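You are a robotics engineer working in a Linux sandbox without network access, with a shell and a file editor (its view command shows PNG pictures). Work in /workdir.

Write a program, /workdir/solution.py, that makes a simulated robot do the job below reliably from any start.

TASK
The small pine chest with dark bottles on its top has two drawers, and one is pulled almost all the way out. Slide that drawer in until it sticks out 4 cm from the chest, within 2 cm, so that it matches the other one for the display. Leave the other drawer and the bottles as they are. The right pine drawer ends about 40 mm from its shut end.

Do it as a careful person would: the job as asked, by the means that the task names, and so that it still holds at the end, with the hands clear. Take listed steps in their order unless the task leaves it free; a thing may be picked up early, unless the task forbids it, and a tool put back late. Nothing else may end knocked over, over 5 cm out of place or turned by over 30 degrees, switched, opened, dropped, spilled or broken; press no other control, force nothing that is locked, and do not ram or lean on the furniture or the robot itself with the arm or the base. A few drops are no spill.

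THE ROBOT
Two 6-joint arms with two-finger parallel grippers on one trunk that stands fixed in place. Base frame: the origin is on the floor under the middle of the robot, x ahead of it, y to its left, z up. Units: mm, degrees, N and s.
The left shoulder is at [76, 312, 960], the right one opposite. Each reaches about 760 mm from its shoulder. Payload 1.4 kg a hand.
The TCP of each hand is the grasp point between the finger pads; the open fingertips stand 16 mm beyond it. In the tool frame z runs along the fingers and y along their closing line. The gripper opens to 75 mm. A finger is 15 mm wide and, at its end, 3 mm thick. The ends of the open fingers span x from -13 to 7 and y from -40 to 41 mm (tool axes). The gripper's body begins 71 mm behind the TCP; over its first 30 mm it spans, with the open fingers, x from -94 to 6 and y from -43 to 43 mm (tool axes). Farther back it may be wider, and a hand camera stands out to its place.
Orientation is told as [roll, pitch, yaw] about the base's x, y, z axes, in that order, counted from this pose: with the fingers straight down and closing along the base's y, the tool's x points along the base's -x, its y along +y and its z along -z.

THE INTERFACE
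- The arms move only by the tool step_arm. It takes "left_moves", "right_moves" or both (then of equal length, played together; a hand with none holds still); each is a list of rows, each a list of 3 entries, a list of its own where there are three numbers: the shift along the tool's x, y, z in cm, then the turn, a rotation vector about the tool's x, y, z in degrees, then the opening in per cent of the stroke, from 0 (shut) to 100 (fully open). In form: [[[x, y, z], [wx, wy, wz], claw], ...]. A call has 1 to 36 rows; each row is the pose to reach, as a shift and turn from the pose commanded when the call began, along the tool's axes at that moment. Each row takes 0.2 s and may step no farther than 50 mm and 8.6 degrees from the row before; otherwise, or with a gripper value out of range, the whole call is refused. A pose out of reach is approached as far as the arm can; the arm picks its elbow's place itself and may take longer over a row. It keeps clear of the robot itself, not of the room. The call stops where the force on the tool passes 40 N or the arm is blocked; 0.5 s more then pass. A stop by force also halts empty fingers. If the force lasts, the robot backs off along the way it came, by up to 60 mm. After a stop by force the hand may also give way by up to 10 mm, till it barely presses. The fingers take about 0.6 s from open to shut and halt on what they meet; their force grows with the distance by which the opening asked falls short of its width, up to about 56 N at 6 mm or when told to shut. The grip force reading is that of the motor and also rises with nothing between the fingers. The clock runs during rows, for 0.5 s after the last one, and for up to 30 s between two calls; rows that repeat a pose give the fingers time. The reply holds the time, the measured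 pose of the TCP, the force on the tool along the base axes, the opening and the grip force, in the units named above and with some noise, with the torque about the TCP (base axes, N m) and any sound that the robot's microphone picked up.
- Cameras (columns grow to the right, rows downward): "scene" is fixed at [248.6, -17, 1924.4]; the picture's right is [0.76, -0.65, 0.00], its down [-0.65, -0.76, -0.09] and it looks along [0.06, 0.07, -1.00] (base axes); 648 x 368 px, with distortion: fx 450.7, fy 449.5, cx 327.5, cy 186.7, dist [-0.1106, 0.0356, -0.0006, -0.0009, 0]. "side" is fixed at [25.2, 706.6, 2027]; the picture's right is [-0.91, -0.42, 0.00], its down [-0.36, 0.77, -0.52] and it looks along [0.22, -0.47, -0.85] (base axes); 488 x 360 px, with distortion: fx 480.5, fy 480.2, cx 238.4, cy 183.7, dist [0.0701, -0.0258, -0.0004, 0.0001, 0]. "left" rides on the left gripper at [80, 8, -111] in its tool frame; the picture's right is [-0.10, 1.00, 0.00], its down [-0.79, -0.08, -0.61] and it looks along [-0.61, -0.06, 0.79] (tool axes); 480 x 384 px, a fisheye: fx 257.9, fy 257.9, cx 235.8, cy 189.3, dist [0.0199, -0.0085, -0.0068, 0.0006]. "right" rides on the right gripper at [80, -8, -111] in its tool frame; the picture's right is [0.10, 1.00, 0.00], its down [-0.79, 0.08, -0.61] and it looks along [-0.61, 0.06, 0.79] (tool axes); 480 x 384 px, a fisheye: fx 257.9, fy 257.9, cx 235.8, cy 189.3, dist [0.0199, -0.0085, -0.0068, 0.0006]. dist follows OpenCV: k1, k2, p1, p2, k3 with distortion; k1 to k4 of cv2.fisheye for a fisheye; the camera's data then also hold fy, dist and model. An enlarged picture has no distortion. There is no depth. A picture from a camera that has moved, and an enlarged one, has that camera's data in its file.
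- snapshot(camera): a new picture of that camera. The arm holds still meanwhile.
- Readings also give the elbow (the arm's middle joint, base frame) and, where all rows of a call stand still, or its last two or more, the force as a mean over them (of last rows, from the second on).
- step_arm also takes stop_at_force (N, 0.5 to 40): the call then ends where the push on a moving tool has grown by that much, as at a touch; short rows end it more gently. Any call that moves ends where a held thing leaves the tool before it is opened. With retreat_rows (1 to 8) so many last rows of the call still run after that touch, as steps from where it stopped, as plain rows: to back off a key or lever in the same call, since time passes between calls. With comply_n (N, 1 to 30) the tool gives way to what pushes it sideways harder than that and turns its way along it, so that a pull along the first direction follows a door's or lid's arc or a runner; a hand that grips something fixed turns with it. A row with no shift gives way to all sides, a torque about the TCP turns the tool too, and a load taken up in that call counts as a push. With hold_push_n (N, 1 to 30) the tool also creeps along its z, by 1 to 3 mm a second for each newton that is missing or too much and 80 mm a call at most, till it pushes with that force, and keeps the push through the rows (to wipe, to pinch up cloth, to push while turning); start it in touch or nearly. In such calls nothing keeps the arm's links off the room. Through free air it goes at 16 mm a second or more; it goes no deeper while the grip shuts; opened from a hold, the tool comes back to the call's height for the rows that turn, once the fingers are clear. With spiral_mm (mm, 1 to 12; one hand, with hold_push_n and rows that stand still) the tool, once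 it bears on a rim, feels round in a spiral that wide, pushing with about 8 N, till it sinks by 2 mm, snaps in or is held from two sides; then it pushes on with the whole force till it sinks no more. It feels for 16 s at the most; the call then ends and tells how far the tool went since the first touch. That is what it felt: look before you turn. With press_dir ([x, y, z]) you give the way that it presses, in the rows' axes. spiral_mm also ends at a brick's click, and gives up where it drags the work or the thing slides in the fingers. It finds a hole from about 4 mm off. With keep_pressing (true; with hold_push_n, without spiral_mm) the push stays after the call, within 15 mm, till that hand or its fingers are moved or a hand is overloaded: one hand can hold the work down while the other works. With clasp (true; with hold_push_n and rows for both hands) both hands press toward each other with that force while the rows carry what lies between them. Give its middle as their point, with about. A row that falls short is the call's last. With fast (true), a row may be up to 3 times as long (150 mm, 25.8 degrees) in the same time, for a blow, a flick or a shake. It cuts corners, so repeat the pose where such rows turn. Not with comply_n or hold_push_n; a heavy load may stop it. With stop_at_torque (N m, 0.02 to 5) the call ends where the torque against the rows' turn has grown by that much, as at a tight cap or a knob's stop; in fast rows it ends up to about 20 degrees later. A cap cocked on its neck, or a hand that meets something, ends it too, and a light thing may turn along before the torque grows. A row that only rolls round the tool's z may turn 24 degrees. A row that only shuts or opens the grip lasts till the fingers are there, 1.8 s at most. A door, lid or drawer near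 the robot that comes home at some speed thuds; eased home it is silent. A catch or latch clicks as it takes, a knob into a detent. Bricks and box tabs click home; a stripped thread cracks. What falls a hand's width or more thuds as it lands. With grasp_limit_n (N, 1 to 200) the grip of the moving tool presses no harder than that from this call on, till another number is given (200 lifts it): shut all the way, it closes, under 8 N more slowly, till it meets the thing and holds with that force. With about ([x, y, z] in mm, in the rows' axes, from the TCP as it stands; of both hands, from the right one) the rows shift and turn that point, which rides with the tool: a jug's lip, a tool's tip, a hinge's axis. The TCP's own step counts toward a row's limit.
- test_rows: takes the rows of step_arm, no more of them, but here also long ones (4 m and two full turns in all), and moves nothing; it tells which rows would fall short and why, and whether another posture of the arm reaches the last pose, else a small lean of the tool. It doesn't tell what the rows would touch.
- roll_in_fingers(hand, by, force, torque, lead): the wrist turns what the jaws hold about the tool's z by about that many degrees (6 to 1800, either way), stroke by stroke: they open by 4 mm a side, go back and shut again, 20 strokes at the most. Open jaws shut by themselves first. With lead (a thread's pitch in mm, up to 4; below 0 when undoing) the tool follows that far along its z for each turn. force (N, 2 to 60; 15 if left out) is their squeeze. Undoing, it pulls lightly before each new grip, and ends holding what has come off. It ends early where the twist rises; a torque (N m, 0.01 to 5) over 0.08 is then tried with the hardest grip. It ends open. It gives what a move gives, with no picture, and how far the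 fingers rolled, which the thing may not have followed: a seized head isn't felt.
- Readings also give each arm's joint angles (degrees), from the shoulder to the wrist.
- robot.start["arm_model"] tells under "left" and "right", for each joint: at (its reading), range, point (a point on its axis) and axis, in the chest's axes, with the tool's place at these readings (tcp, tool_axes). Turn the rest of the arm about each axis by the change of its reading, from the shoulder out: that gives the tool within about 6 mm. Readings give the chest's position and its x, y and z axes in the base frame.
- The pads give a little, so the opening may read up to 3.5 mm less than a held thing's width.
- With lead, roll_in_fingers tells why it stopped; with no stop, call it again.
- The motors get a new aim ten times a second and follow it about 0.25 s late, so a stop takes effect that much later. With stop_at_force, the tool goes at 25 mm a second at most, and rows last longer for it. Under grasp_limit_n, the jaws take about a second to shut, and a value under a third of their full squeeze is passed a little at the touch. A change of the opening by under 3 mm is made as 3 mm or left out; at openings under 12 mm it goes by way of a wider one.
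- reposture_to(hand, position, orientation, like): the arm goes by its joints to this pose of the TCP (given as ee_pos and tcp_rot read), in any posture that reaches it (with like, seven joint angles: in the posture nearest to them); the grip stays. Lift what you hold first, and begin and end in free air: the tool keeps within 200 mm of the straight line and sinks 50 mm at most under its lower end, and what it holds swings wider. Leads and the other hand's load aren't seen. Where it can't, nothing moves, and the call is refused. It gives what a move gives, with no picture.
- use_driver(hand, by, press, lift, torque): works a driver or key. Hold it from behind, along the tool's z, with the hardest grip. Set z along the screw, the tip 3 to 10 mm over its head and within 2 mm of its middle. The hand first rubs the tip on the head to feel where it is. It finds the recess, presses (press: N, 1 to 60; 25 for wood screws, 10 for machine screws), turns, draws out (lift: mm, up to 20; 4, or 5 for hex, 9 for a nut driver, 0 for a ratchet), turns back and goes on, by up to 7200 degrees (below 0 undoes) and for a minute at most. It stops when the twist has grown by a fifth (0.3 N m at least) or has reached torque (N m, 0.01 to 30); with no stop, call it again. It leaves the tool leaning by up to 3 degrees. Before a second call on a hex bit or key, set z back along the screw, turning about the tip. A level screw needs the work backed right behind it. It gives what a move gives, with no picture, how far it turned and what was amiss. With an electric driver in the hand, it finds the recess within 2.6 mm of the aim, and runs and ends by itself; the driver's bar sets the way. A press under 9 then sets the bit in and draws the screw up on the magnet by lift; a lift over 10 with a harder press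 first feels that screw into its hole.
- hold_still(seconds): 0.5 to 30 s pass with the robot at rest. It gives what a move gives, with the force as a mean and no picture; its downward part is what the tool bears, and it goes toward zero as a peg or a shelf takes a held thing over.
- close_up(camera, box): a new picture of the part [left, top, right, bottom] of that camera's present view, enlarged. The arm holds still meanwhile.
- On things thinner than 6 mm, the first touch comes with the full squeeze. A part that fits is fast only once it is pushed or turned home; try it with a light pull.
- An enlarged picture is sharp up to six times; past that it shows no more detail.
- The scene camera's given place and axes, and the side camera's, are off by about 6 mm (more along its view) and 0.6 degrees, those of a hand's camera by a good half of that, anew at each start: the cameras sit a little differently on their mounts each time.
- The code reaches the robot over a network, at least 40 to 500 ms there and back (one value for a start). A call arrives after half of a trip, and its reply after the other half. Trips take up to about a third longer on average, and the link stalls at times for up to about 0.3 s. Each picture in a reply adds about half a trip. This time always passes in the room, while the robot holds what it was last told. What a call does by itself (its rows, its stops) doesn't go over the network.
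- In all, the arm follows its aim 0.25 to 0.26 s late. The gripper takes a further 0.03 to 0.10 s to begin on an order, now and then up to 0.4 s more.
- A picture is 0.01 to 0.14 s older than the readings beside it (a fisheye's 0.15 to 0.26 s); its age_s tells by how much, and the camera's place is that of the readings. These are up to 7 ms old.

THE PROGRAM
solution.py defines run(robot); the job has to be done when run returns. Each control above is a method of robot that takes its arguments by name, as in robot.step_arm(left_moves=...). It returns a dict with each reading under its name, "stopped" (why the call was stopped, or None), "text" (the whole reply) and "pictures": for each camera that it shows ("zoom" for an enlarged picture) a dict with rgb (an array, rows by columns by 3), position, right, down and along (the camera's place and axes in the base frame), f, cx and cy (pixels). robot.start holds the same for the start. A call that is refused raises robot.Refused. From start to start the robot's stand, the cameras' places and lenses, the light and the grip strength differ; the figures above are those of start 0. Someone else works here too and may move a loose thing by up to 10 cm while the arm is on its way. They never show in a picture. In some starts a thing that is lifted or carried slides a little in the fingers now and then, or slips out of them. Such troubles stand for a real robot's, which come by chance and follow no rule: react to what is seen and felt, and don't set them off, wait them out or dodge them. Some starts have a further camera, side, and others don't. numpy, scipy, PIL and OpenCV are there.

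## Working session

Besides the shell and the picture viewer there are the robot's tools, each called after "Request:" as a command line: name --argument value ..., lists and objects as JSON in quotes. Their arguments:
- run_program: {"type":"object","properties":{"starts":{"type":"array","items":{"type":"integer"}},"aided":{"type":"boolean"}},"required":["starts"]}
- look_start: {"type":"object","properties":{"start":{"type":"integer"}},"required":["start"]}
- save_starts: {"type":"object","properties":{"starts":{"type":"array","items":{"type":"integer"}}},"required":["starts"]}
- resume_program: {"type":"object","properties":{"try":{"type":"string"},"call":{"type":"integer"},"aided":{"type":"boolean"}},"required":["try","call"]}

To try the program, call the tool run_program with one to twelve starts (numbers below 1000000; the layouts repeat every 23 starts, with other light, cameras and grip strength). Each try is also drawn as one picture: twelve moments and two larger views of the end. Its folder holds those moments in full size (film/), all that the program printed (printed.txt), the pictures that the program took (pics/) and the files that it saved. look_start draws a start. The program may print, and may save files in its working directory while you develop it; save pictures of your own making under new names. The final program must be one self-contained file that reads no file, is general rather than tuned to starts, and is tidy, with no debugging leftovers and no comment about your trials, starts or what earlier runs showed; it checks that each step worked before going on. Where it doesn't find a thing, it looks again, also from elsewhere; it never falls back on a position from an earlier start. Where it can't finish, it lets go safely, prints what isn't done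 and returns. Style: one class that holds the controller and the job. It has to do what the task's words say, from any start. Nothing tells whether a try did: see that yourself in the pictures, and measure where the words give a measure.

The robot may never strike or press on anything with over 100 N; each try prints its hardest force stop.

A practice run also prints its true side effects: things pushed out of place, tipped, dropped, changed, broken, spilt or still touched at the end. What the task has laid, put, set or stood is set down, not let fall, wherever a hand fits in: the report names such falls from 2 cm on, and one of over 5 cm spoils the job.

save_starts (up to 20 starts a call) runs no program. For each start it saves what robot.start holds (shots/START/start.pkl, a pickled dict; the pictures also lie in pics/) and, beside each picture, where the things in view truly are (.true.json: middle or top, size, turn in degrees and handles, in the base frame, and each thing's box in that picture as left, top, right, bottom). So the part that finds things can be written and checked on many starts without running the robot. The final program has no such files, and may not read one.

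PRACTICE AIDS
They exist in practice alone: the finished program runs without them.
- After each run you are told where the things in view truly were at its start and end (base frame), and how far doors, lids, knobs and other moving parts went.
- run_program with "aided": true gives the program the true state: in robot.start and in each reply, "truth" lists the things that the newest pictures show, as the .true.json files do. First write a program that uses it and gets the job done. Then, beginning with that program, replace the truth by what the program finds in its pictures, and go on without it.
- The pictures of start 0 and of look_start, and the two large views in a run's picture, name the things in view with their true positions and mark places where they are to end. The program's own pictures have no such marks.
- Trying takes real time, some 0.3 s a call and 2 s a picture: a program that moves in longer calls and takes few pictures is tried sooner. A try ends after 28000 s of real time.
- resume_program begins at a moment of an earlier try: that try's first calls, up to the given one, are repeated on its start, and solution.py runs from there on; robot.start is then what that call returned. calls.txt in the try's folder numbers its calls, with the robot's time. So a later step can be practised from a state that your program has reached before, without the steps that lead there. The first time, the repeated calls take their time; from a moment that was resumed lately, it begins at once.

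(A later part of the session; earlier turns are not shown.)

View /workdir/v/sides.png

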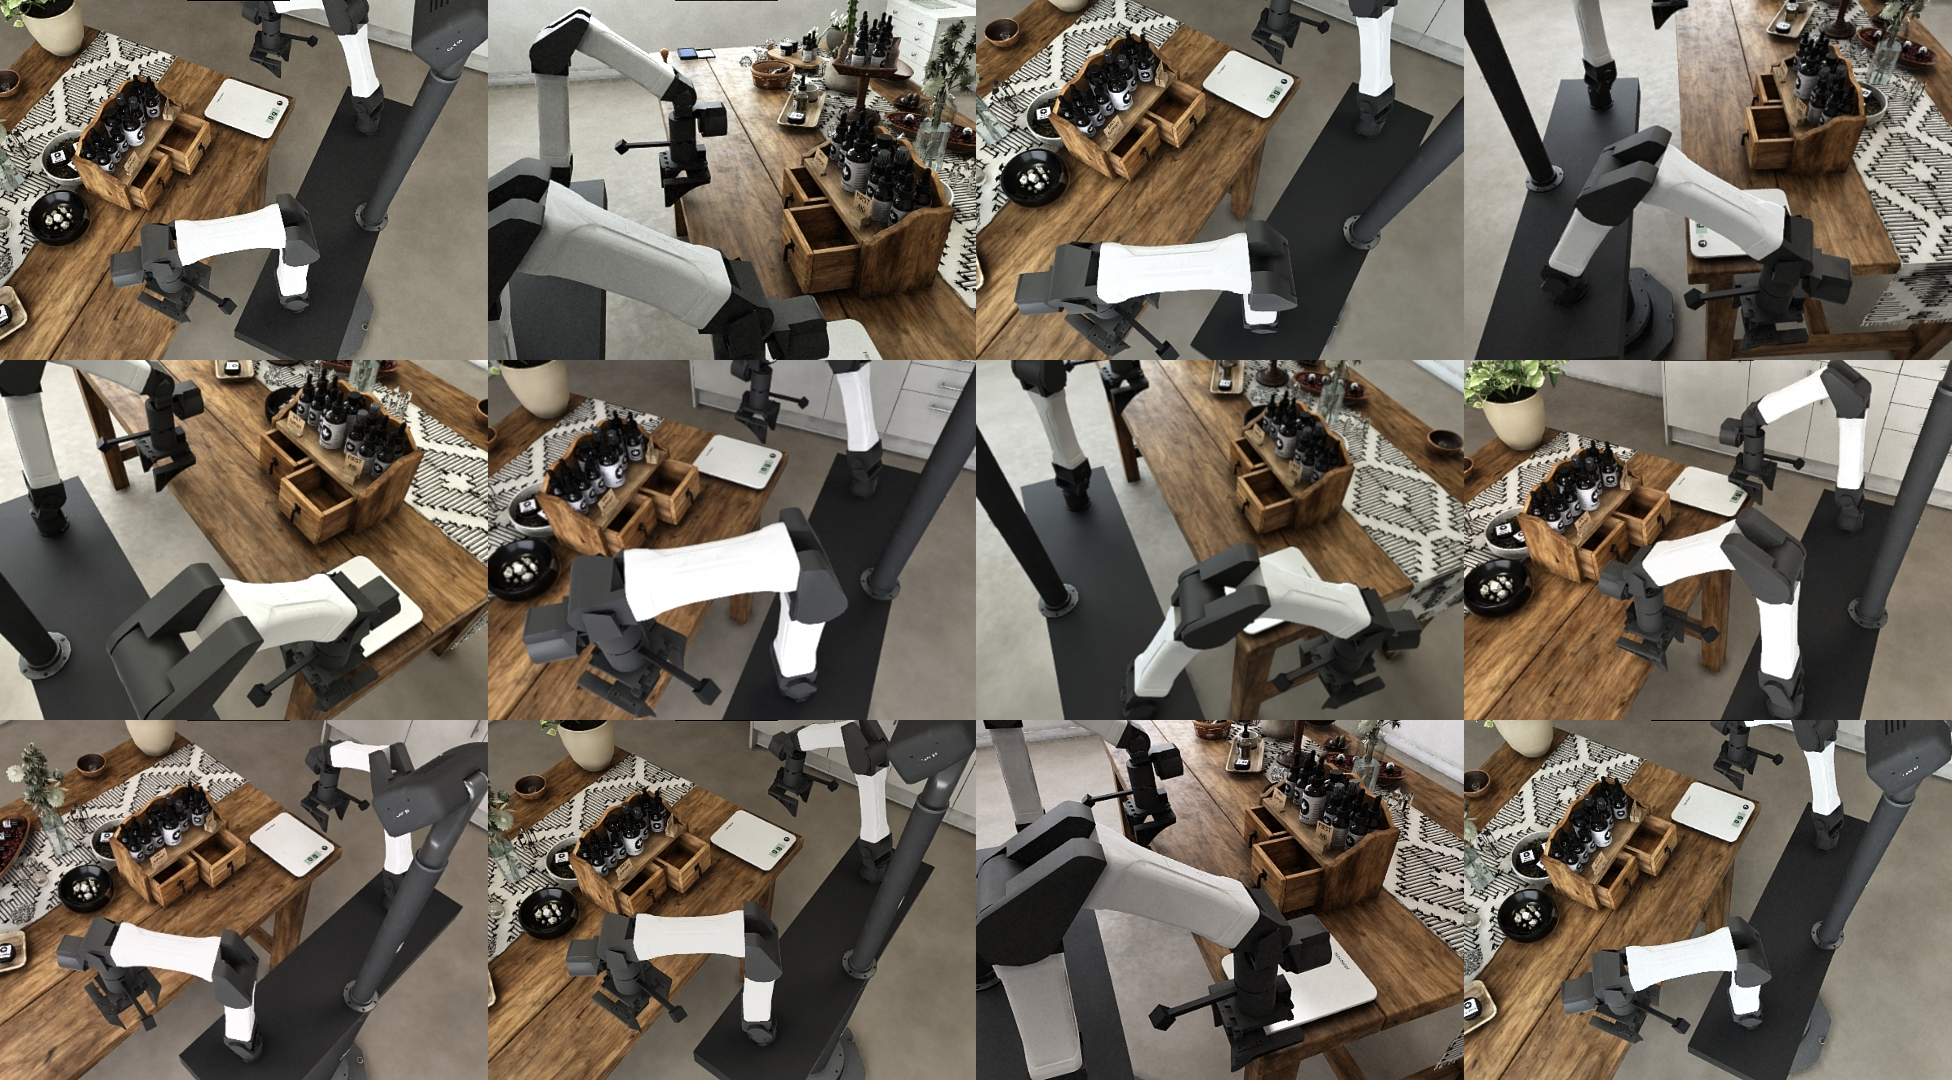

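View /workdir/v/crop.png

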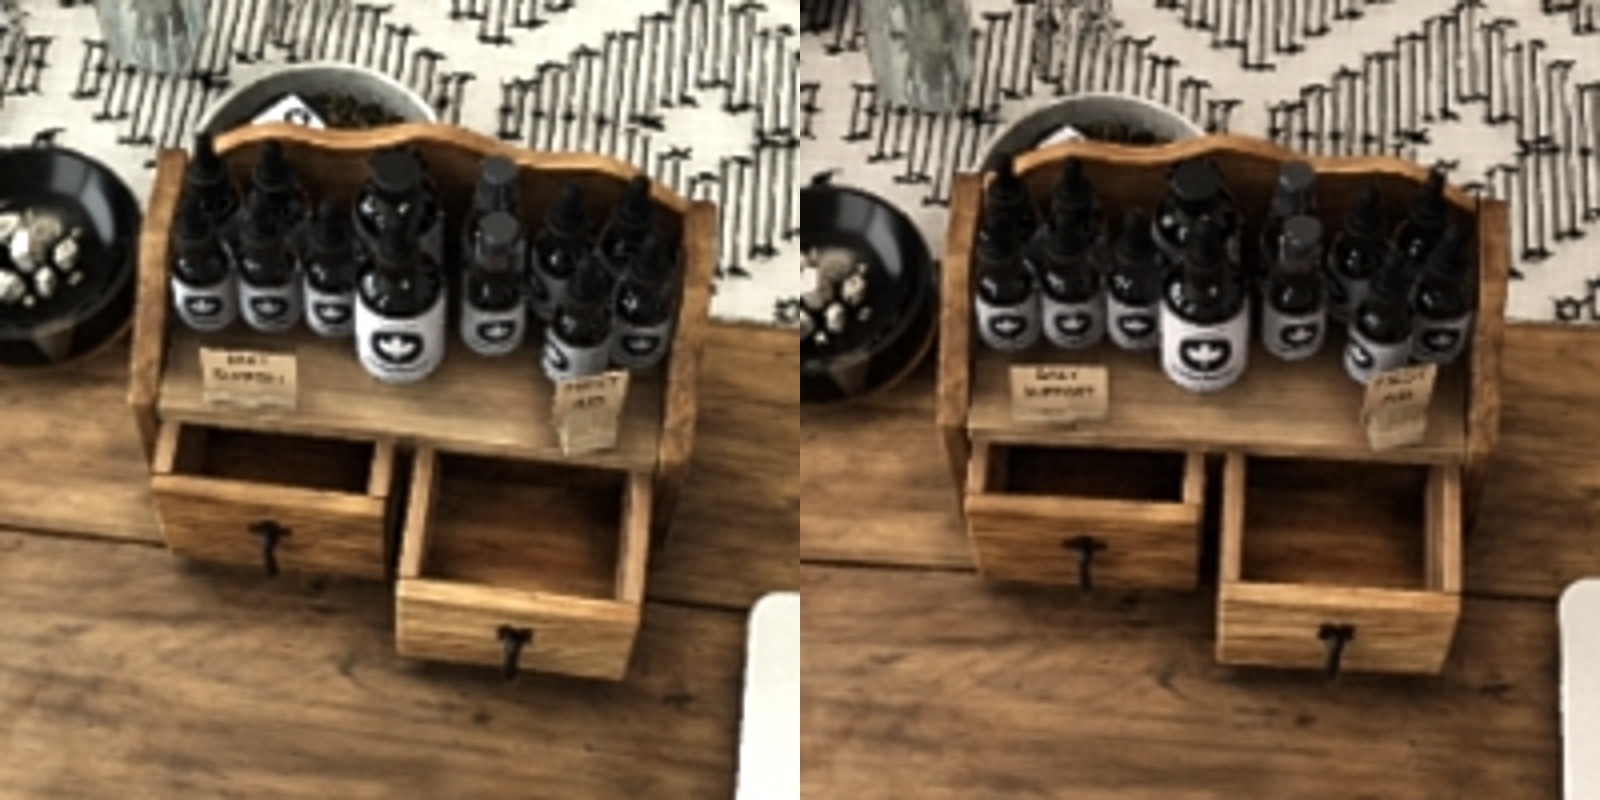

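```bash
cd /workdir; cat > solution.py <<'EOF'
import pickle
import numpy as np
from scipy.spatial.transform import Rotation as Rot

DOWN = np.diag([-1.0, 1.0, -1.0])


def run(robot):
    log = []
    state = {'r': robot.start}

    def keep(tag, r):
        log.append((tag, r))
        pickle.dump(log, open('log.pkl', 'wb'))
        print('==', tag, r['stopped'], {k: r.get(k) for k in ('t', 'right_ee_pos', 'right_tcp_rot', 'right_ft_force', 'right_joint angles')}, list(r.get('pictures', {})))
        for t in r.get('truth', []) or []:
            if isinstance(t, dict) and 'drawer' in t.get('name', ''):
                print('    ', t['name'], t['now'])
        if 'right_ee_pos' in r:
            state['r'] = r
        return r

    def pose():
        r = state['r']
        return np.array(r['right_ee_pos']), Rot.from_euler('xyz', r['right_tcp_rot'], degrees=True).as_matrix() @ DOWN

    def move(tag, p, rpy, claw, step=25, **kw):
        p0, R0 = pose()
        R1 = Rot.from_euler('xyz', rpy, degrees=True).as_matrix() @ DOWN
        d = R0.T @ (np.array(p) - p0)
        w = Rot.from_matrix(R0.T @ R1).as_rotvec(degrees=True)
        n = int(max(np.linalg.norm(d) / step, np.linalg.norm(w) / 6, 1)) + 1
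        rows = [[list(map(float, d * k / n / 10)), list(map(float, w * k / n)), claw] for k in range(1, n + 1)]
        rows += [rows[-1]] * 2
        print(robot.test_rows(right_moves=rows)['text'])
        return keep(tag, robot.step_arm(right_moves=rows, **kw))

    def zoom(tag, cam, centre, half):
        import cv2
        c = robot.start['pictures'][cam]
        R = np.array([c['right'], c['down'], c['along']])
        q = R @ (np.array(centre) - c['position'])
        u, v = c['cx'] + c['f'] * q[0] / q[2], c['cy'] + c['f'] * q[1] / q[2]
        h = half * c['f'] / q[2]
        H, W = c['rgb'].shape[:2]
        box = [int(max(u - h, 0)), int(max(v - h, 0)), int(min(u + h, W)), int(min(v + h, H))]
        r = keep(tag, robot.close_up(camera=cam, box=box))
        print(box, {k: (x.shape if k == 'rgb' else x) for k, x in r['pictures']['zoom'].items()})
        print(r['text'])

    print(robot.start['truth'])
    truth = robot.start['truth']
    d = [t for t in truth if t['name'] == 'right pine drawer'][0]
    h = np.array(d['handles'][0])
    keep('start', robot.start)
    for cam in ('scene', 'side'):
        zoom('z_' + cam, cam, h + [110, 73, 30], 210)
        zoom('zz_' + cam, cam, h + [50, 0, 10], 110)
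    p0, _ = pose()
    r = move('up', [p0[0], p0[1], 1060], [0, 0, 0], 100)
    print(r['text'])
    move('over', [h[0] - 110, h[1], 1100], [0, 0, 0], 100)
    keep('snap_over', robot.snapshot(camera='right'))
    move('tilt', [h[0] - 70, h[1], 1020], [0, -25, 0], 100)
    keep('snap_tilt', robot.snapshot(camera='right'))
    move('pre', [h[0] - 50, h[1], 940], [0, -45, 0], 75)
    move('pre2', [h[0] - 50, h[1], 940], [0, -45, 0], 75)
    keep('snap_pre', robot.snapshot(camera='right'))
    zoom('z_pre', 'scene', h + [110, 73, 30], 210)
    for k in (-10, 10, 25, 40):
        move('push%d' % k, [h[0] + k, h[1], 940], [0, -45, 0], 75, step=4)
    keep('snap_push', robot.snapshot(camera='right'))
    zoom('z_push', 'scene', h + [110, 73, 30], 210)
    zoom('z_push_side', 'side', h + [110, 73, 30], 210)
    move('back', [h[0] - 50, h[1], 940], [0, -45, 0], 75)
    keep('snap_back', robot.snapshot(camera='right'))
    zoom('z_back', 'scene', h + [110, 73, 30], 210)
    move('away', [h[0] - 100, h[1] - 200, 1060], [0, -20, 0], 75)
    zoom('z_away', 'scene', h + [110, 73, 30], 210)
EOF
```

```text
(no output)
```

Request:
run_program --starts '[3]' --aided true

```text
start 3: the program crashed; ended at 10 s after 14 calls; force stops 0; side effects: none; picture: runs/002_start3/film.png
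truly, at the start (base frame, mm): right pine drawer middle [514.0, 37.0, 927.0], slid to 90.0 (shut 0.0, open 100.0); kitchen scale tare button middle [324.0, -240.0, 899.0], slid to -0.0 (shut 0.0, open 2.0); kitchen scale middle [410.0, -185.0, 889.0], turned -90.0 degrees; wooden card holder middle [557.0, 198.0, 997.0], turned -88.0 degrees; handwritten sign card middle [560.0, 198.0, 1014.0], turned -88.0 degrees; dropper bottle middle [613.0, 232.0, 1030.0], turned -85.0 degrees; left pine drawer middle [561.0, 183.0, 927.0], slid to 43.0 (shut 0.0, open 100.0); dropper cap middle [613.0, 232.0, 1051.0], turned -85.0 degrees
truly, at the end (base frame, mm): right pine drawer middle [514.0, 37.0, 927.0], slid to 90.0 (shut 0.0, open 100.0); wooden card holder middle [559.0, 12.0, 1005.0], turned -72.0 degrees; handwritten sign card middle [559.0, 12.0, 1028.0], turned -72.0 degrees; kitchen scale middle [410.0, -185.0, 889.0], turned -90.0 degrees; dropper bottle middle [600.0, 21.0, 1030.0], turned -141.0 degrees; left pine drawer middle [561.0, 183.0, 927.0], slid to 43.0 (shut 0.0, open 100.0); mist bottle middle [616.0, 70.0, 1030.0], turned -78.0 degrees; wooden card holder middle [557.0, 198.0, 997.0], turned -88.0 degrees; dropper bottle middle [598.0, 120.0, 1041.0], turned -87.0 degrees; dropper bottle middle [618.0, -11.0, 1030.0], turned -85.0 degrees; dropper cap middle [600.0, 21.0, 1051.0], turned -141.0 degrees; handwritten sign card middle [560.0, 198.0, 1014.0], turned -88.0 degrees; small pine drawer chest middle [615.0, 110.0, 984.0], turned -90.0 degrees; dropper cap middle [618.0, -11.0, 1051.0], turned -85.0 degrees; dropper bottle middle [643.0, 34.0, 1030.0], turned -146.0 degrees; mist cap middle [616.0, 70.0, 1075.0], turned -78.0 degrees
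truly, parts that move: right pine drawer slides from 0 (shut) to 100 (open) mm: 90 at the start, 90 to 90 on the way, 90 at the end; kitchen scale tare button slides from 0 (shut) to 2 (open) mm: -0 at the start, -0 to -0 on the way, -0 at the end; left pine drawer slides from 0 (shut) to 100 (open) mm: 43 at the start, 43 to 43 on the way, 43 at the end
bow: [183.1, -336.2, 1201.0]
right hand out of reach, approached as far as the arm can: row 6 (row 6: joint 4 at its end (1 is at the shoulder); short by 5.0 mm and 0.0 degrees)
right joints allow a turn about the tool's z of: [140.0, -100.0]
chest position: [0.2, 0.1, 960.2]
chest axes: [[1.0, 0.0, 0.0], [0.0, 1.0, 0.0], [0.0, 0.0, 1.0]]
right hand would fall short: row 3, 4, 5, 6, 7, 8, 9, 10, 11, 12, 13, 14, 15, 16, 17, 18, 19, 20, 21 (row 3: joint 4 at its end (1 is at the shoulder); short by 24.0 mm and 0.0 degrees; no clear posture reaches the last pose from here; it does with the tool turned by [30.0, 0.0, 0.0] degrees about the base axes)
== over None {'t': 3.8, 'right_ee_pos': [376.0, -362.3, 1016.6], 'right_tcp_rot': [-0.1, -0.6, 0.4], 'right_ft_force': [4.4, -1.9, 1.0], 'right_joint angles': [-9.8, 21.2, 0.0, 70.8, 87.3, 90.0, -10.1]} []
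     right pine drawer 90.0
     left pine drawer 43.0
== snap_over None {'t': None, 'right_ee_pos': None, 'right_tcp_rot': None, 'right_ft_force': None, 'right_joint angles': None} ['right']
     right pine drawer 90.0
     left pine drawer 43.0
every row is in reach
== tilt None {'t': 8.3, 'right_ee_pos': [370.7, 38.1, 1025.3], 'right_tcp_rot': [0.5, -24.8, -0.3], 'right_ft_force': [-4.4, -5.9, -3.8], 'right_joint angles': [50.2, 38.8, 0.0, 41.6, 82.8, 108.6, 47.7]} []
     right pine drawer 90.0
     left pine drawer 43.0
== snap_tilt None {'t': None, 'right_ee_pos': None, 'right_tcp_rot': None, 'right_ft_force': None, 'right_joint angles': None} ['right']
     right pine drawer 90.0
     left pine drawer 43.0
every row is in reach
== pre None {'t': 10.3, 'right_ee_pos': [392.0, 36.7, 931.3], 'right_tcp_rot': [-1.1, -44.2, 0.1], 'right_ft_force': [2.7, 4.4, 0.6], 'right_joint angles': [53.9, 26.4, 0.0, 88.9, 35.7, 125.0, 44.9]} []
     right pine drawer 90.0
     left pine drawer 43.0
Traceback (most recent call last):
  File "solution.py", line 66, in run
    move('pre', [h[0] - 50, h[1], 940], [0, -45, 0], 75)
    ~~~~^^^^^^^^^^^^^^^^^^^^^^^^^^^^^^^^^^^^^^^^^^^^^^^^
  File "solution.py", line 36, in move
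    return keep(tag, robot.step_arm(right_moves=rows, **kw))
  File "solution.py", line 18, in keep
    print('    ', t['name'], t['now'])
                             ~^^^^^^^
KeyError: 'now'
```

```bash
cd /workdir; cat runs/002_start3/printed.txt | cut -c1-900 | head -70; ls -R runs/002_start3; sed -i "s/'drawer' in t.get('name', '')/'drawer' in t.get('name', '') and 'now' in t/; s/if 'right_ee_pos' in r:/if r.get('right_ee_pos'):/; s/1060\], \[0, 0, 0\], 100)/1030], [0, -15, 0], 100)/; s/1100\], \[0, 0, 0\], 100)/1100], [0, -40, 0], 100)/" solution.py
```

```text
[{'name': 'right pine drawer', 'centre': [514.0, 37.0, 927.0], 'handles': [[442.0, 37.0, 930.0]], 'moves': 'slides', 'axis': [-1.0, 0.0, 0.0], 'now': 90.0, 'shut_open': [0.0, 100.0]}, {'name': 'kitchen scale tare button', 'centre': [324.0, -240.0, 899.0], 'handles': [[324.0, -240.0, 901.0]], 'moves': 'slides', 'axis': [0.0, 0.0, -1.0], 'now': -0.0, 'shut_open': [0.0, 2.0]}, {'name': 'kitchen scale', 'centre': [410.0, -185.0, 889.0], 'size': [170.0, 220.0, 18.0], 'yaw': -90.0, 'tilt': 0, 'foot_top_z': [880.0, 898.0]}, {'name': 'wooden card holder', 'centre': [557.0, 198.0, 997.0], 'size': [52.0, 12.0, 7.0], 'yaw': -88.0, 'tilt': 0, 'foot_top_z': [993.0, 1000.0]}, {'name': 'handwritten sign card', 'centre': [560.0, 198.0, 1014.0], 'size': [52.0, 1.0, 36.0], 'yaw': -88.0, 'tilt': 9, 'foot_top_z': [996.0, 1032.0]}, {'name': 'dropper bottle', 'centre': [613.0, 232.0, 1030.0], 'size': [35.0, 3
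== start None {'t': 0.0, 'right_ee_pos': [379.0, -407.5, 884.2], 'right_tcp_rot': [-0.1, -0.1, -0.2], 'right_ft_force': [0.2, -0.1, 0.3], 'right_joint angles': [-16.5, 26.1, 0.0, 94.3, 59.4, 90.1, -16.3]} ['scene', 'right', 'left', 'side']
     right pine drawer 90.0
     left pine drawer 43.0
== z_scene None {'t': None, 'right_ee_pos': None, 'right_tcp_rot': None, 'right_ft_force': None, 'right_joint angles': None} ['zoom']
     right pine drawer 90.0
     left pine drawer 43.0
[231, 33, 414, 216] {'position': array([  62.5,   33.4, 1889.6]), 'right': array([ 0.1321, -0.9912,  0.    ]), 'down': array([-0.9298, -0.124 , -0.3465]), 'along': array([ 0.3435,  0.0458, -0.9381]), 'f': 908.1, 'cx': 333.9, 'cy': 312.9, 'age_s': 0.092, 'rgb': (372, 648, 3)}
2.00 times; it has an f, cx and cy of its own
== zz_scene None {'t': None, 'right_ee_pos': None, 'right_tcp_rot': None, 'right_ft_force': None, 'right_joint angles': None} ['zoom']
     right pine drawer 90.0
     left pine drawer 43.0
[302, 107, 398, 203] {'position': array([  62.5,   33.4, 1889.6]), 'right': array([ 0.1321, -0.9912,  0.    ]), 'down': array([-0.9298, -0.124 , -0.3465]), 'along': array([ 0.3435,  0.0458, -0.9381]), 'f': 1746.8, 'cx': 236.6, 'cy': 308.8, 'age_s': 0.086, 'rgb': (372, 648, 3)}
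3.84 times; it has an f, cx and cy of its own
== z_side None {'t': None, 'right_ee_pos': None, 'right_tcp_rot': None, 'right_ft_force': None, 'right_joint angles': None} ['zoom']
     right pine drawer 90.0
     left pine drawer 43.0
[235, 26, 402, 192] {'position': array([ 295.3, -689.4, 1576.6]), 'right': array([ 0.9978, -0.0659,  0.    ]), 'down': array([-0.0488, -0.7381, -0.6729]), 'along': array([ 0.0444,  0.6715, -0.7397]), 'f': 869.7, 'cx': 70.7, 'cy': 341.3, 'age_s': 0.102, 'rgb': (360, 488, 3)}
2.19 times; it has an f, cx and cy of its own
== zz_side None {'t': None, 'right_ee_pos': None, 'right_tcp_rot': None, 'right_ft_force': None, 'right_joint angles': None} ['zoom']
     right pine drawer 90.0
     left pine drawer 43.0
[254, 90, 344, 180] {'position': array([ 295.3, -689.4, 1576.6]), 'right': array([ 0.9978, -0.0659,  0.    ]), 'down': array([-0.0488, -0.7381, -0.6729]), 'along': array([ 0.0444,  0.6715, -0.7397]), 'f': 1593.7, 'cx': 2.3, 'cy': 374.1, 'age_s': 0.085, 'rgb': (360, 488, 3)}
4.01 times; it has an f, cx and cy of its own
right hand would fall short: row 6, 7, 8, 9, 10 (row 6: joint 4 at its end (1 is at the shoulder); short by 5.0 mm and 0.0 degrees; no clear posture reaches the last pose from here; it does with the tool turned by [0.0, -15.0, 0.0] degrees about the base axes)
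== up None {'t': 2.5, 'right_ee_pos': [379.8, -406.9, 1012.1], 'right_tcp_rot': [-0.4, -0.9, -0.2], 'right_ft_force': [-5.8, 2.3, -4.1], 'right_joint angles': [-16.4, 24.3, 0.0, 67.5, 87.3, 90.1, -16.2]} []
     right pine drawer 90.0
     left pine drawer 43.0
t: 2.5
left_ee_pos: [236.4, 462.1, 1033.7]
left_tcp_rot: [0.3, 0.2, 0.3]
left_ft_force: [0.2, -0.5, -1.3]
left_torque: [-0.04, -0.03, -0.02]
left_grip_width: 75.0
left_finger_force: 0.0
left_joint angles: [-36.2, 1.4, 0.0, 90.8, 87.7, 90.3, -35.9]
left_elbow: [82.0, 316.1, 1224.0]
right_ee_pos: [379.8, -406.9, 1012.1]
right_tcp_rot: [-0.4, -0.9, -0.2]
right_ft_force: [-5.8, 2.3, -4.1]
right_torque: [-0.05, -0.07, -0.01]
right_grip_width: 75.0
right_finger_force: 0.1
right_joint angles: [-16.4, 24.3, 0.0, 67.5, 87.3, 90.1, -16.2]
right_elbow: [183.1, -336.2, 1201.0]
right hand out of reach, approached as far as the arm can: row 6 (row 6: joint 4 at its end (1 is at the shoulder); short by 5.0 mm and 0.0 degrees)
right joints allow a turn about the tool's z of: [140.0, -100.0]
chest position: [0.2, 0.1, 960.2]
chest axes: [[1.0, 0.0, 0.0], [0.0, 1.0, 0.0], [0.0, 0.0, 1.0]]
right hand would fall short: row 3, 4, 5, 6, 7, 8, 9, 10, 11, 12, 13, 14, 15, 16, 17, 18, 19, 20, 21 (row 3: joint 4 at its end (1 is at the shoulder); short by 24.0 mm and 0.0 degrees; no clear posture reaches the last pose from here; it does with the tool turned by [30.0, 0.0, 0.0] degrees about the base axes)
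== over None {'t': 3.8, 'right_ee_pos': [376.0, -362.3, 1016.6], 'right_tcp_rot': [-0.1, -0.6, 0.4], 'right_ft_force': [4.4, -1.9, 1.0], 'right_joint angles': [-9.8, 21.2, 0.0, 70.8, 87.3, 90.0, -10.1]} []
     right pine drawer 90.0
     left pine drawer 43.0
== snap_over None {'t': None, 'right_ee_pos': None, 'right_tcp_rot': None, 'right_ft_force': None, 'right_joint angles': None} ['right']
     right pine drawer 90.0
     left pine drawer 43.0
every row is in reach
== tilt None {'t': 8.3, 'right_ee_pos': [370.7, 38.1, 1025.3], 'right_tcp_rot': [0.5, -24.8, -0.3], 'right_ft_force': [-4.4, -5.9, -3.8], 'right_joint angles': [50.2, 38.8, 0.0, 41.6, 82.8, 108.6, 47.7]} []
     right pine drawer 90.0
     left pine drawer 43.0
== snap_tilt None {'t': None, 'right_ee_pos': None, 'right_tcp_rot': None, 'right_ft_force': None, 'right_joint angles': None} ['right']
     right pine drawer 90.0
     left pine drawer 43.0
every row is in reach
== pre None {'t': 10.3, 'right_ee_pos': [392.0, 36.7, 931.3], 'right_tcp_rot': [-1.1, -44.2, 0.1], 'right_ft_force': [2.7, 4.4, 0.6], 'right_joint angles': [53.9, 26.4, 0.0, 88.9, 35.7, 125.0, 44.9]} []
     right pine drawer 90.0
     left pine drawer 43.0
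Traceback (most recent call last):
runs/002_start3:
calls.txt
film
film.png
log.pkl
pics
printed.txt
solution.py

runs/002_start3/film:
00_0s.png
01_0s.png
02_0s.png
03_8s.png
04_8s.png
05_8s.png
06_8s.png
07_8s.png
08_8s.png
09_10s.png
10_10s.png
11_10s.png

runs/002_start3/pics:
000_left.json
000_left.png
000_right.json
000_right.png
000_scene.json
000_scene.png
000_side.json
000_side.png
001_zoom.json
001_zoom.png
002_zoom.json
002_zoom.png
003_zoom.json
003_zoom.png
004_zoom.json
004_zoom.png
009_right.json
009_right.png
013_right.json
013_right.png
```

Request:
run_program --starts '[3]' --aided true

```text
start 3: the program ran to its end; ended at 29 s after 36 calls; force stops 0; side effects: none; picture: runs/003_start3/film.png
truly, at the start (base frame, mm): right pine drawer middle [514.0, 37.0, 927.0], slid to 90.0 (shut 0.0, open 100.0); kitchen scale tare button middle [324.0, -240.0, 899.0], slid to -0.0 (shut 0.0, open 2.0); kitchen scale middle [410.0, -185.0, 889.0], turned -90.0 degrees; wooden card holder middle [557.0, 198.0, 997.0], turned -88.0 degrees; handwritten sign card middle [560.0, 198.0, 1014.0], turned -88.0 degrees; dropper bottle middle [613.0, 232.0, 1030.0], turned -85.0 degrees; left pine drawer middle [561.0, 183.0, 927.0], slid to 43.0 (shut 0.0, open 100.0); dropper cap middle [613.0, 232.0, 1051.0], turned -85.0 degrees
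truly, at the end (base frame, mm): right pine drawer middle [559.0, 37.0, 927.0], slid to 45.2 (shut 0.0, open 100.0); kitchen scale tare button middle [324.0, -240.0, 899.0], slid to -0.0 (shut 0.0, open 2.0); kitchen scale middle [410.0, -185.0, 889.0], turned -90.0 degrees; handwritten sign card middle [559.0, 12.0, 1028.0], turned -72.0 degrees; wooden card holder middle [559.0, 12.0, 1005.0], turned -72.0 degrees; dropper cap middle [618.0, -11.0, 1051.0], turned -85.0 degrees; dropper bottle middle [618.0, -11.0, 1030.0], turned -85.0 degrees; dropper cap middle [600.0, 21.0, 1051.0], turned -141.0 degrees; dropper bottle middle [600.0, 21.0, 1030.0], turned -141.0 degrees; dropper cap middle [653.0, -1.0, 1051.0], turned -142.0 degrees; dropper bottle middle [653.0, -1.0, 1030.0], turned -142.0 degrees; dropper cap middle [643.0, 34.0, 1051.0], turned -146.0 degrees; mist cap middle [616.0, 70.0, 1075.0], turned -78.0 degrees; dropper bottle middle [643.0, 34.0, 1030.0], turned -146.0 degrees; mist bottle middle [616.0, 70.0, 1030.0], turned -78.0 degrees; dropper bottle middle [598.0, 120.0, 1041.0], turned -87.0 degrees
truly, parts that move: right pine drawer slides from 0 (shut) to 100 (open) mm: 90 at the start, 45.2 to 90 on the way, 45.2 at the end; kitchen scale tare button slides from 0 (shut) to 2 (open) mm: -0 at the start, -0 to -0 on the way, -0 at the end; left pine drawer slides from 0 (shut) to 100 (open) mm: 43 at the start, 43 to 43 on the way, 43 at the end
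889.6]), 'right': array([ 0.1321, -0.9912,  0.    ]), 'down': array([-0.9298, -0.124 , -0.3465]), 'along': array([ 0.3435,  0.0458, -0.9381]), 'f': 908.1, 'cx': 333.9, 'cy': 312.9, 'age_s': 0.116, 'rgb': (372, 648, 3)}
2.00 times; it has an f, cx and cy of its own
== z_push_side None {'t': None, 'right_ee_pos': None, 'right_tcp_rot': None, 'right_ft_force': None, 'right_joint angles': None} ['zoom']
     right pine drawer 45.3
     left pine drawer 43.0
[235, 26, 402, 192] {'position': array([ 295.3, -689.4, 1576.6]), 'right': array([ 0.9978, -0.0659,  0.    ]), 'down': array([-0.0488, -0.7381, -0.6729]), 'along': array([ 0.0444,  0.6715, -0.7397]), 'f': 869.7, 'cx': 70.7, 'cy': 341.3, 'age_s': 0.099, 'rgb': (360, 488, 3)}
2.19 times; it has an f, cx and cy of its own
every row is in reach
== back None {'t': 25.9, 'right_ee_pos': [396.0, 35.3, 933.3], 'right_tcp_rot': [-1.3, -44.3, 1.1], 'right_ft_force': [3.3, 3.9, -0.2], 'right_joint angles': [53.3, 26.2, 0.0, 88.9, 35.0, 124.4, 43.3]} []
     right pine drawer 45.2
     left pine drawer 43.0
== snap_back None {'t': None, 'right_ee_pos': None, 'right_tcp_rot': None, 'right_ft_force': None, 'right_joint angles': None} ['right']
     right pine drawer 45.2
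     left pine drawer 43.0
== z_back None {'t': None, 'right_ee_pos': None, 'right_tcp_rot': None, 'right_ft_force': None, 'right_joint angles': None} ['zoom']
     right pine drawer 45.2
     left pine drawer 43.0
[231, 33, 414, 216] {'position': array([  62.5,   33.4, 1889.6]), 'right': array([ 0.1321, -0.9912,  0.    ]), 'down': array([-0.9298, -0.124 , -0.3465]), 'along': array([ 0.3435,  0.0458, -0.9381]), 'f': 908.1, 'cx': 333.9, 'cy': 312.9, 'age_s': 0.1, 'rgb': (372, 648, 3)}
2.00 times; it has an f, cx and cy of its own
every row is in reach
== away None {'t': 29.3, 'right_ee_pos': [340.2, -163.5, 1056.2], 'right_tcp_rot': [0.4, -20.5, -0.4], 'right_ft_force': [0.1, 1.1, -2.0], 'right_joint angles': [27.2, 2.4, 0.0, 84.4, 74.7, 99.0, 26.1]} []
     right pine drawer 45.2
== z_away None {'t': None, 'right_ee_pos': None, 'right_tcp_rot': None, 'right_ft_force': None, 'right_joint angles': None} ['zoom']
     right pine drawer 45.2
[231, 33, 414, 216] {'position': array([  62.5,   33.4, 1889.6]), 'right': array([ 0.1321, -0.9912,  0.    ]), 'down': array([-0.9298, -0.124 , -0.3465]), 'along': array([ 0.3435,  0.0458, -0.9381]), 'f': 908.1, 'cx': 333.9, 'cy': 312.9, 'age_s': 0.104, 'rgb': (372, 648, 3)}
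2.00 times; it has an f, cx and cy of its own
```

```bash
cd /workdir; grep -A1 '^==' runs/003_start3/printed.txt | cut -c1-250 | grep -v "t': None" | grep -v '^--'; grep -o "{'name': 'small pine[^}]*}" -m1 runs/003_start3/printed.txt; python3 -c "
import pickle
from PIL import Image
L=pickle.load(open('runs/003_start3/log.pkl','rb'))
for t,r in L:
    for x in r.get('truth',[]):
        if 'chest' in x['name']: print(t,x)
ims=[(t,list(r['pictures'].values())[0]['rgb']) for t,r in L[1:] if r['pictures']]
print([t for t,_ in ims])
W=Image.new('RGB',(648*3,384*5))
for i,(t,m) in enumerate(ims): W.paste(Image.fromarray(m),(648*(i%3),384*(i//3)))
W.save('v/a.png')
"
```

```text
== start None {'t': 0.0, 'right_ee_pos': [379.0, -407.5, 884.2], 'right_tcp_rot': [-0.1, -0.1, -0.2], 'right_ft_force': [0.2, -0.1, 0.3], 'right_joint angles': [-16.5, 26.1, 0.0, 94.3, 59.4, 90.1, -16.3]} ['scene', 'right', 'left', 'side']
     right pine drawer 90.0
     right pine drawer 90.0
     right pine drawer 90.0
     right pine drawer 90.0
     right pine drawer 90.0
== up None {'t': 2.9, 'right_ee_pos': [378.9, -406.9, 1025.3], 'right_tcp_rot': [0.0, -14.4, -0.1], 'right_ft_force': [-1.0, 1.5, -2.1], 'right_joint angles': [-18.4, 11.6, 0.0, 80.7, 74.1, 85.6, -17.7]} []
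     right pine drawer 90.0
== over None {'t': 7.8, 'right_ee_pos': [329.3, 35.0, 1105.7], 'right_tcp_rot': [0.8, -40.3, 0.0], 'right_ft_force': [-2.1, -6.0, -4.7], 'right_joint angles': [59.6, 27.7, 0.0, 43.7, 84.6, 123.4, 52.0]} []
     right pine drawer 90.0
     right pine drawer 90.0
== tilt None {'t': 9.9, 'right_ee_pos': [372.1, 36.0, 1022.9], 'right_tcp_rot': [-0.4, -25.8, -0.2], 'right_ft_force': [-1.4, 0.4, 1.5], 'right_joint angles': [50.4, 38.1, 0.0, 43.6, 81.5, 109.9, 47.7]} []
     right pine drawer 90.0
     right pine drawer 90.0
== pre None {'t': 11.9, 'right_ee_pos': [392.7, 37.0, 929.4], 'right_tcp_rot': [-0.3, -43.7, 0.0], 'right_ft_force': [3.3, 5.3, 0.2], 'right_joint angles': [53.6, 26.4, 0.0, 89.3, 35.1, 124.0, 44.5]} []
     right pine drawer 90.0
== pre2 None {'t': 13.4, 'right_ee_pos': [391.6, 36.5, 936.5], 'right_tcp_rot': [-0.6, -44.7, 0.4], 'right_ft_force': [1.9, -0.1, -2.4], 'right_joint angles': [54.0, 25.4, 0.0, 89.4, 35.2, 124.9, 44.2]} []
     right pine drawer 90.0
     right pine drawer 90.0
     right pine drawer 90.0
== push-10 None {'t': 17.0, 'right_ee_pos': [430.7, 39.0, 952.3], 'right_tcp_rot': [0.7, -46.5, -0.5], 'right_ft_force': [-3.4, -4.0, -1.1], 'right_joint angles': [50.3, 28.7, 0.0, 82.2, 34.9, 123.7, 39.9]} []
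     right pine drawer 90.0
== push10 None {'t': 19.5, 'right_ee_pos': [448.4, 36.4, 939.4], 'right_tcp_rot': [-0.5, -44.5, 0.8], 'right_ft_force': [-4.2, -3.5, -0.3], 'right_joint angles': [48.0, 32.6, 0.0, 78.4, 35.6, 121.3, 37.7]} []
     right pine drawer 77.6
== push25 None {'t': 21.6, 'right_ee_pos': [467.5, 37.7, 940.3], 'right_tcp_rot': [0.4, -44.9, -0.2], 'right_ft_force': [-4.8, -3.7, -1.1], 'right_joint angles': [46.4, 35.3, 0.0, 74.2, 35.8, 120.5, 36.7]} []
     right pine drawer 59.4
== push40 None {'t': 23.5, 'right_ee_pos': [481.9, 37.9, 940.2], 'right_tcp_rot': [0.2, -45.1, -0.4], 'right_ft_force': [-4.9, -3.0, -1.1], 'right_joint angles': [45.2, 37.8, 0.0, 70.4, 36.6, 120.2, 35.7]} []
     right pine drawer 45.3
     right pine drawer 45.3
     right pine drawer 45.3
     right pine drawer 45.3
== back None {'t': 25.9, 'right_ee_pos': [396.0, 35.3, 933.3], 'right_tcp_rot': [-1.3, -44.3, 1.1], 'right_ft_force': [3.3, 3.9, -0.2], 'right_joint angles': [53.3, 26.2, 0.0, 88.9, 35.0, 124.4, 43.3]} []
     right pine drawer 45.2
     right pine drawer 45.2
     right pine drawer 45.2
== away None {'t': 29.3, 'right_ee_pos': [340.2, -163.5, 1056.2], 'right_tcp_rot': [0.4, -20.5, -0.4], 'right_ft_force': [0.1, 1.1, -2.0], 'right_joint angles': [27.2, 2.4, 0.0, 84.4, 74.7, 99.0, 26.1]} []
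     right pine drawer 45.2
     right pine drawer 45.2
pre {'name': 'small pine drawer chest', 'centre': [615.0, 110.0, 984.0], 'size': [315.0, 140.0, 208.0], 'yaw': -90.0, 'tilt': 0, 'foot_top_z': [880.0, 1088.0]}
pre2 {'name': 'small pine drawer chest', 'centre': [615.0, 110.0, 984.0], 'size': [315.0, 140.0, 208.0], 'yaw': -90.0, 'tilt': 0, 'foot_top_z': [880.0, 1088.0]}
snap_pre {'name': 'small pine drawer chest', 'centre': [615.0, 110.0, 984.0], 'size': [315.0, 140.0, 208.0], 'yaw': -90.0, 'tilt': 0, 'foot_top_z': [880.0, 1088.0]}
z_pre {'name': 'small pine drawer chest', 'centre': [615.0, 110.0, 984.0], 'size': [315.0, 140.0, 208.0], 'yaw': -90.0, 'tilt': 0, 'foot_top_z': [880.0, 1088.0]}
push-10 {'name': 'small pine drawer chest', 'centre': [615.0, 110.0, 984.0], 'size': [315.0, 140.0, 208.0], 'yaw': -90.0, 'tilt': 0, 'foot_top_z': [880.0, 1088.0]}
push10 {'name': 'small pine drawer chest', 'centre': [615.0, 110.0, 984.0], 'size': [315.0, 140.0, 208.0], 'yaw': -90.0, 'tilt': 0, 'foot_top_z': [880.0, 1088.0]}
push25 {'name': 'small pine drawer chest', 'centre': [615.0, 110.0, 984.0], 'size': [315.0, 140.0, 208.0], 'yaw': -90.0, 'tilt': 0, 'foot_top_z': [880.0, 1088.0]}
push40 {'name': 'small pine drawer chest', 'centre': [615.0, 110.0, 984.0], 'size': [315.0, 140.0, 208.0], 'yaw': -90.0, 'tilt': 0, 'foot_top_z': [880.0, 1088.0]}
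snap_push {'name': 'small pine drawer chest', 'centre': [615.0, 110.0, 984.0], 'size': [315.0, 140.0, 208.0], 'yaw': -90.0, 'tilt': 0, 'foot_top_z': [880.0, 1088.0]}
z_push {'name': 'small pine drawer chest', 'centre': [615.0, 110.0, 984.0], 'size': [315.0, 140.0, 208.0], 'yaw': -90.0, 'tilt': 0, 'foot_top_z': [880.0, 1088.0]}
z_push_side {'name': 'small pine drawer chest', 'centre': [615.0, 110.0, 984.0], 'size': [315.0, 140.0, 208.0], 'yaw': -90.0, 'tilt': 0, 'foot_top_z': [880.0, 1088.0]}
back {'name': 'small pine drawer chest', 'centre': [615.0, 110.0, 984.0], 'size': [315.0, 140.0, 208.0], 'yaw': -90.0, 'tilt': 0, 'foot_top_z': [880.0, 1088.0]}
snap_back {'name': 'small pine drawer chest', 'centre': [615.0, 110.0, 984.0], 'size': [315.0, 140.0, 208.0], 'yaw': -90.0, 'tilt': 0, 'foot_top_z': [880.0, 1088.0]}
z_back {'name': 'small pine drawer chest', 'centre': [615.0, 110.0, 984.0], 'size': [315.0, 140.0, 208.0], 'yaw': -90.0, 'tilt': 0, 'foot_top_z': [880.0, 1088.0]}
['z_scene', 'zz_scene', 'z_side', 'zz_side', 'snap_over', 'snap_tilt', 'snap_pre', 'z_pre', 'snap_push', 'z_push', 'z_push_side', 'snap_back', 'z_back', 'z_away']
```

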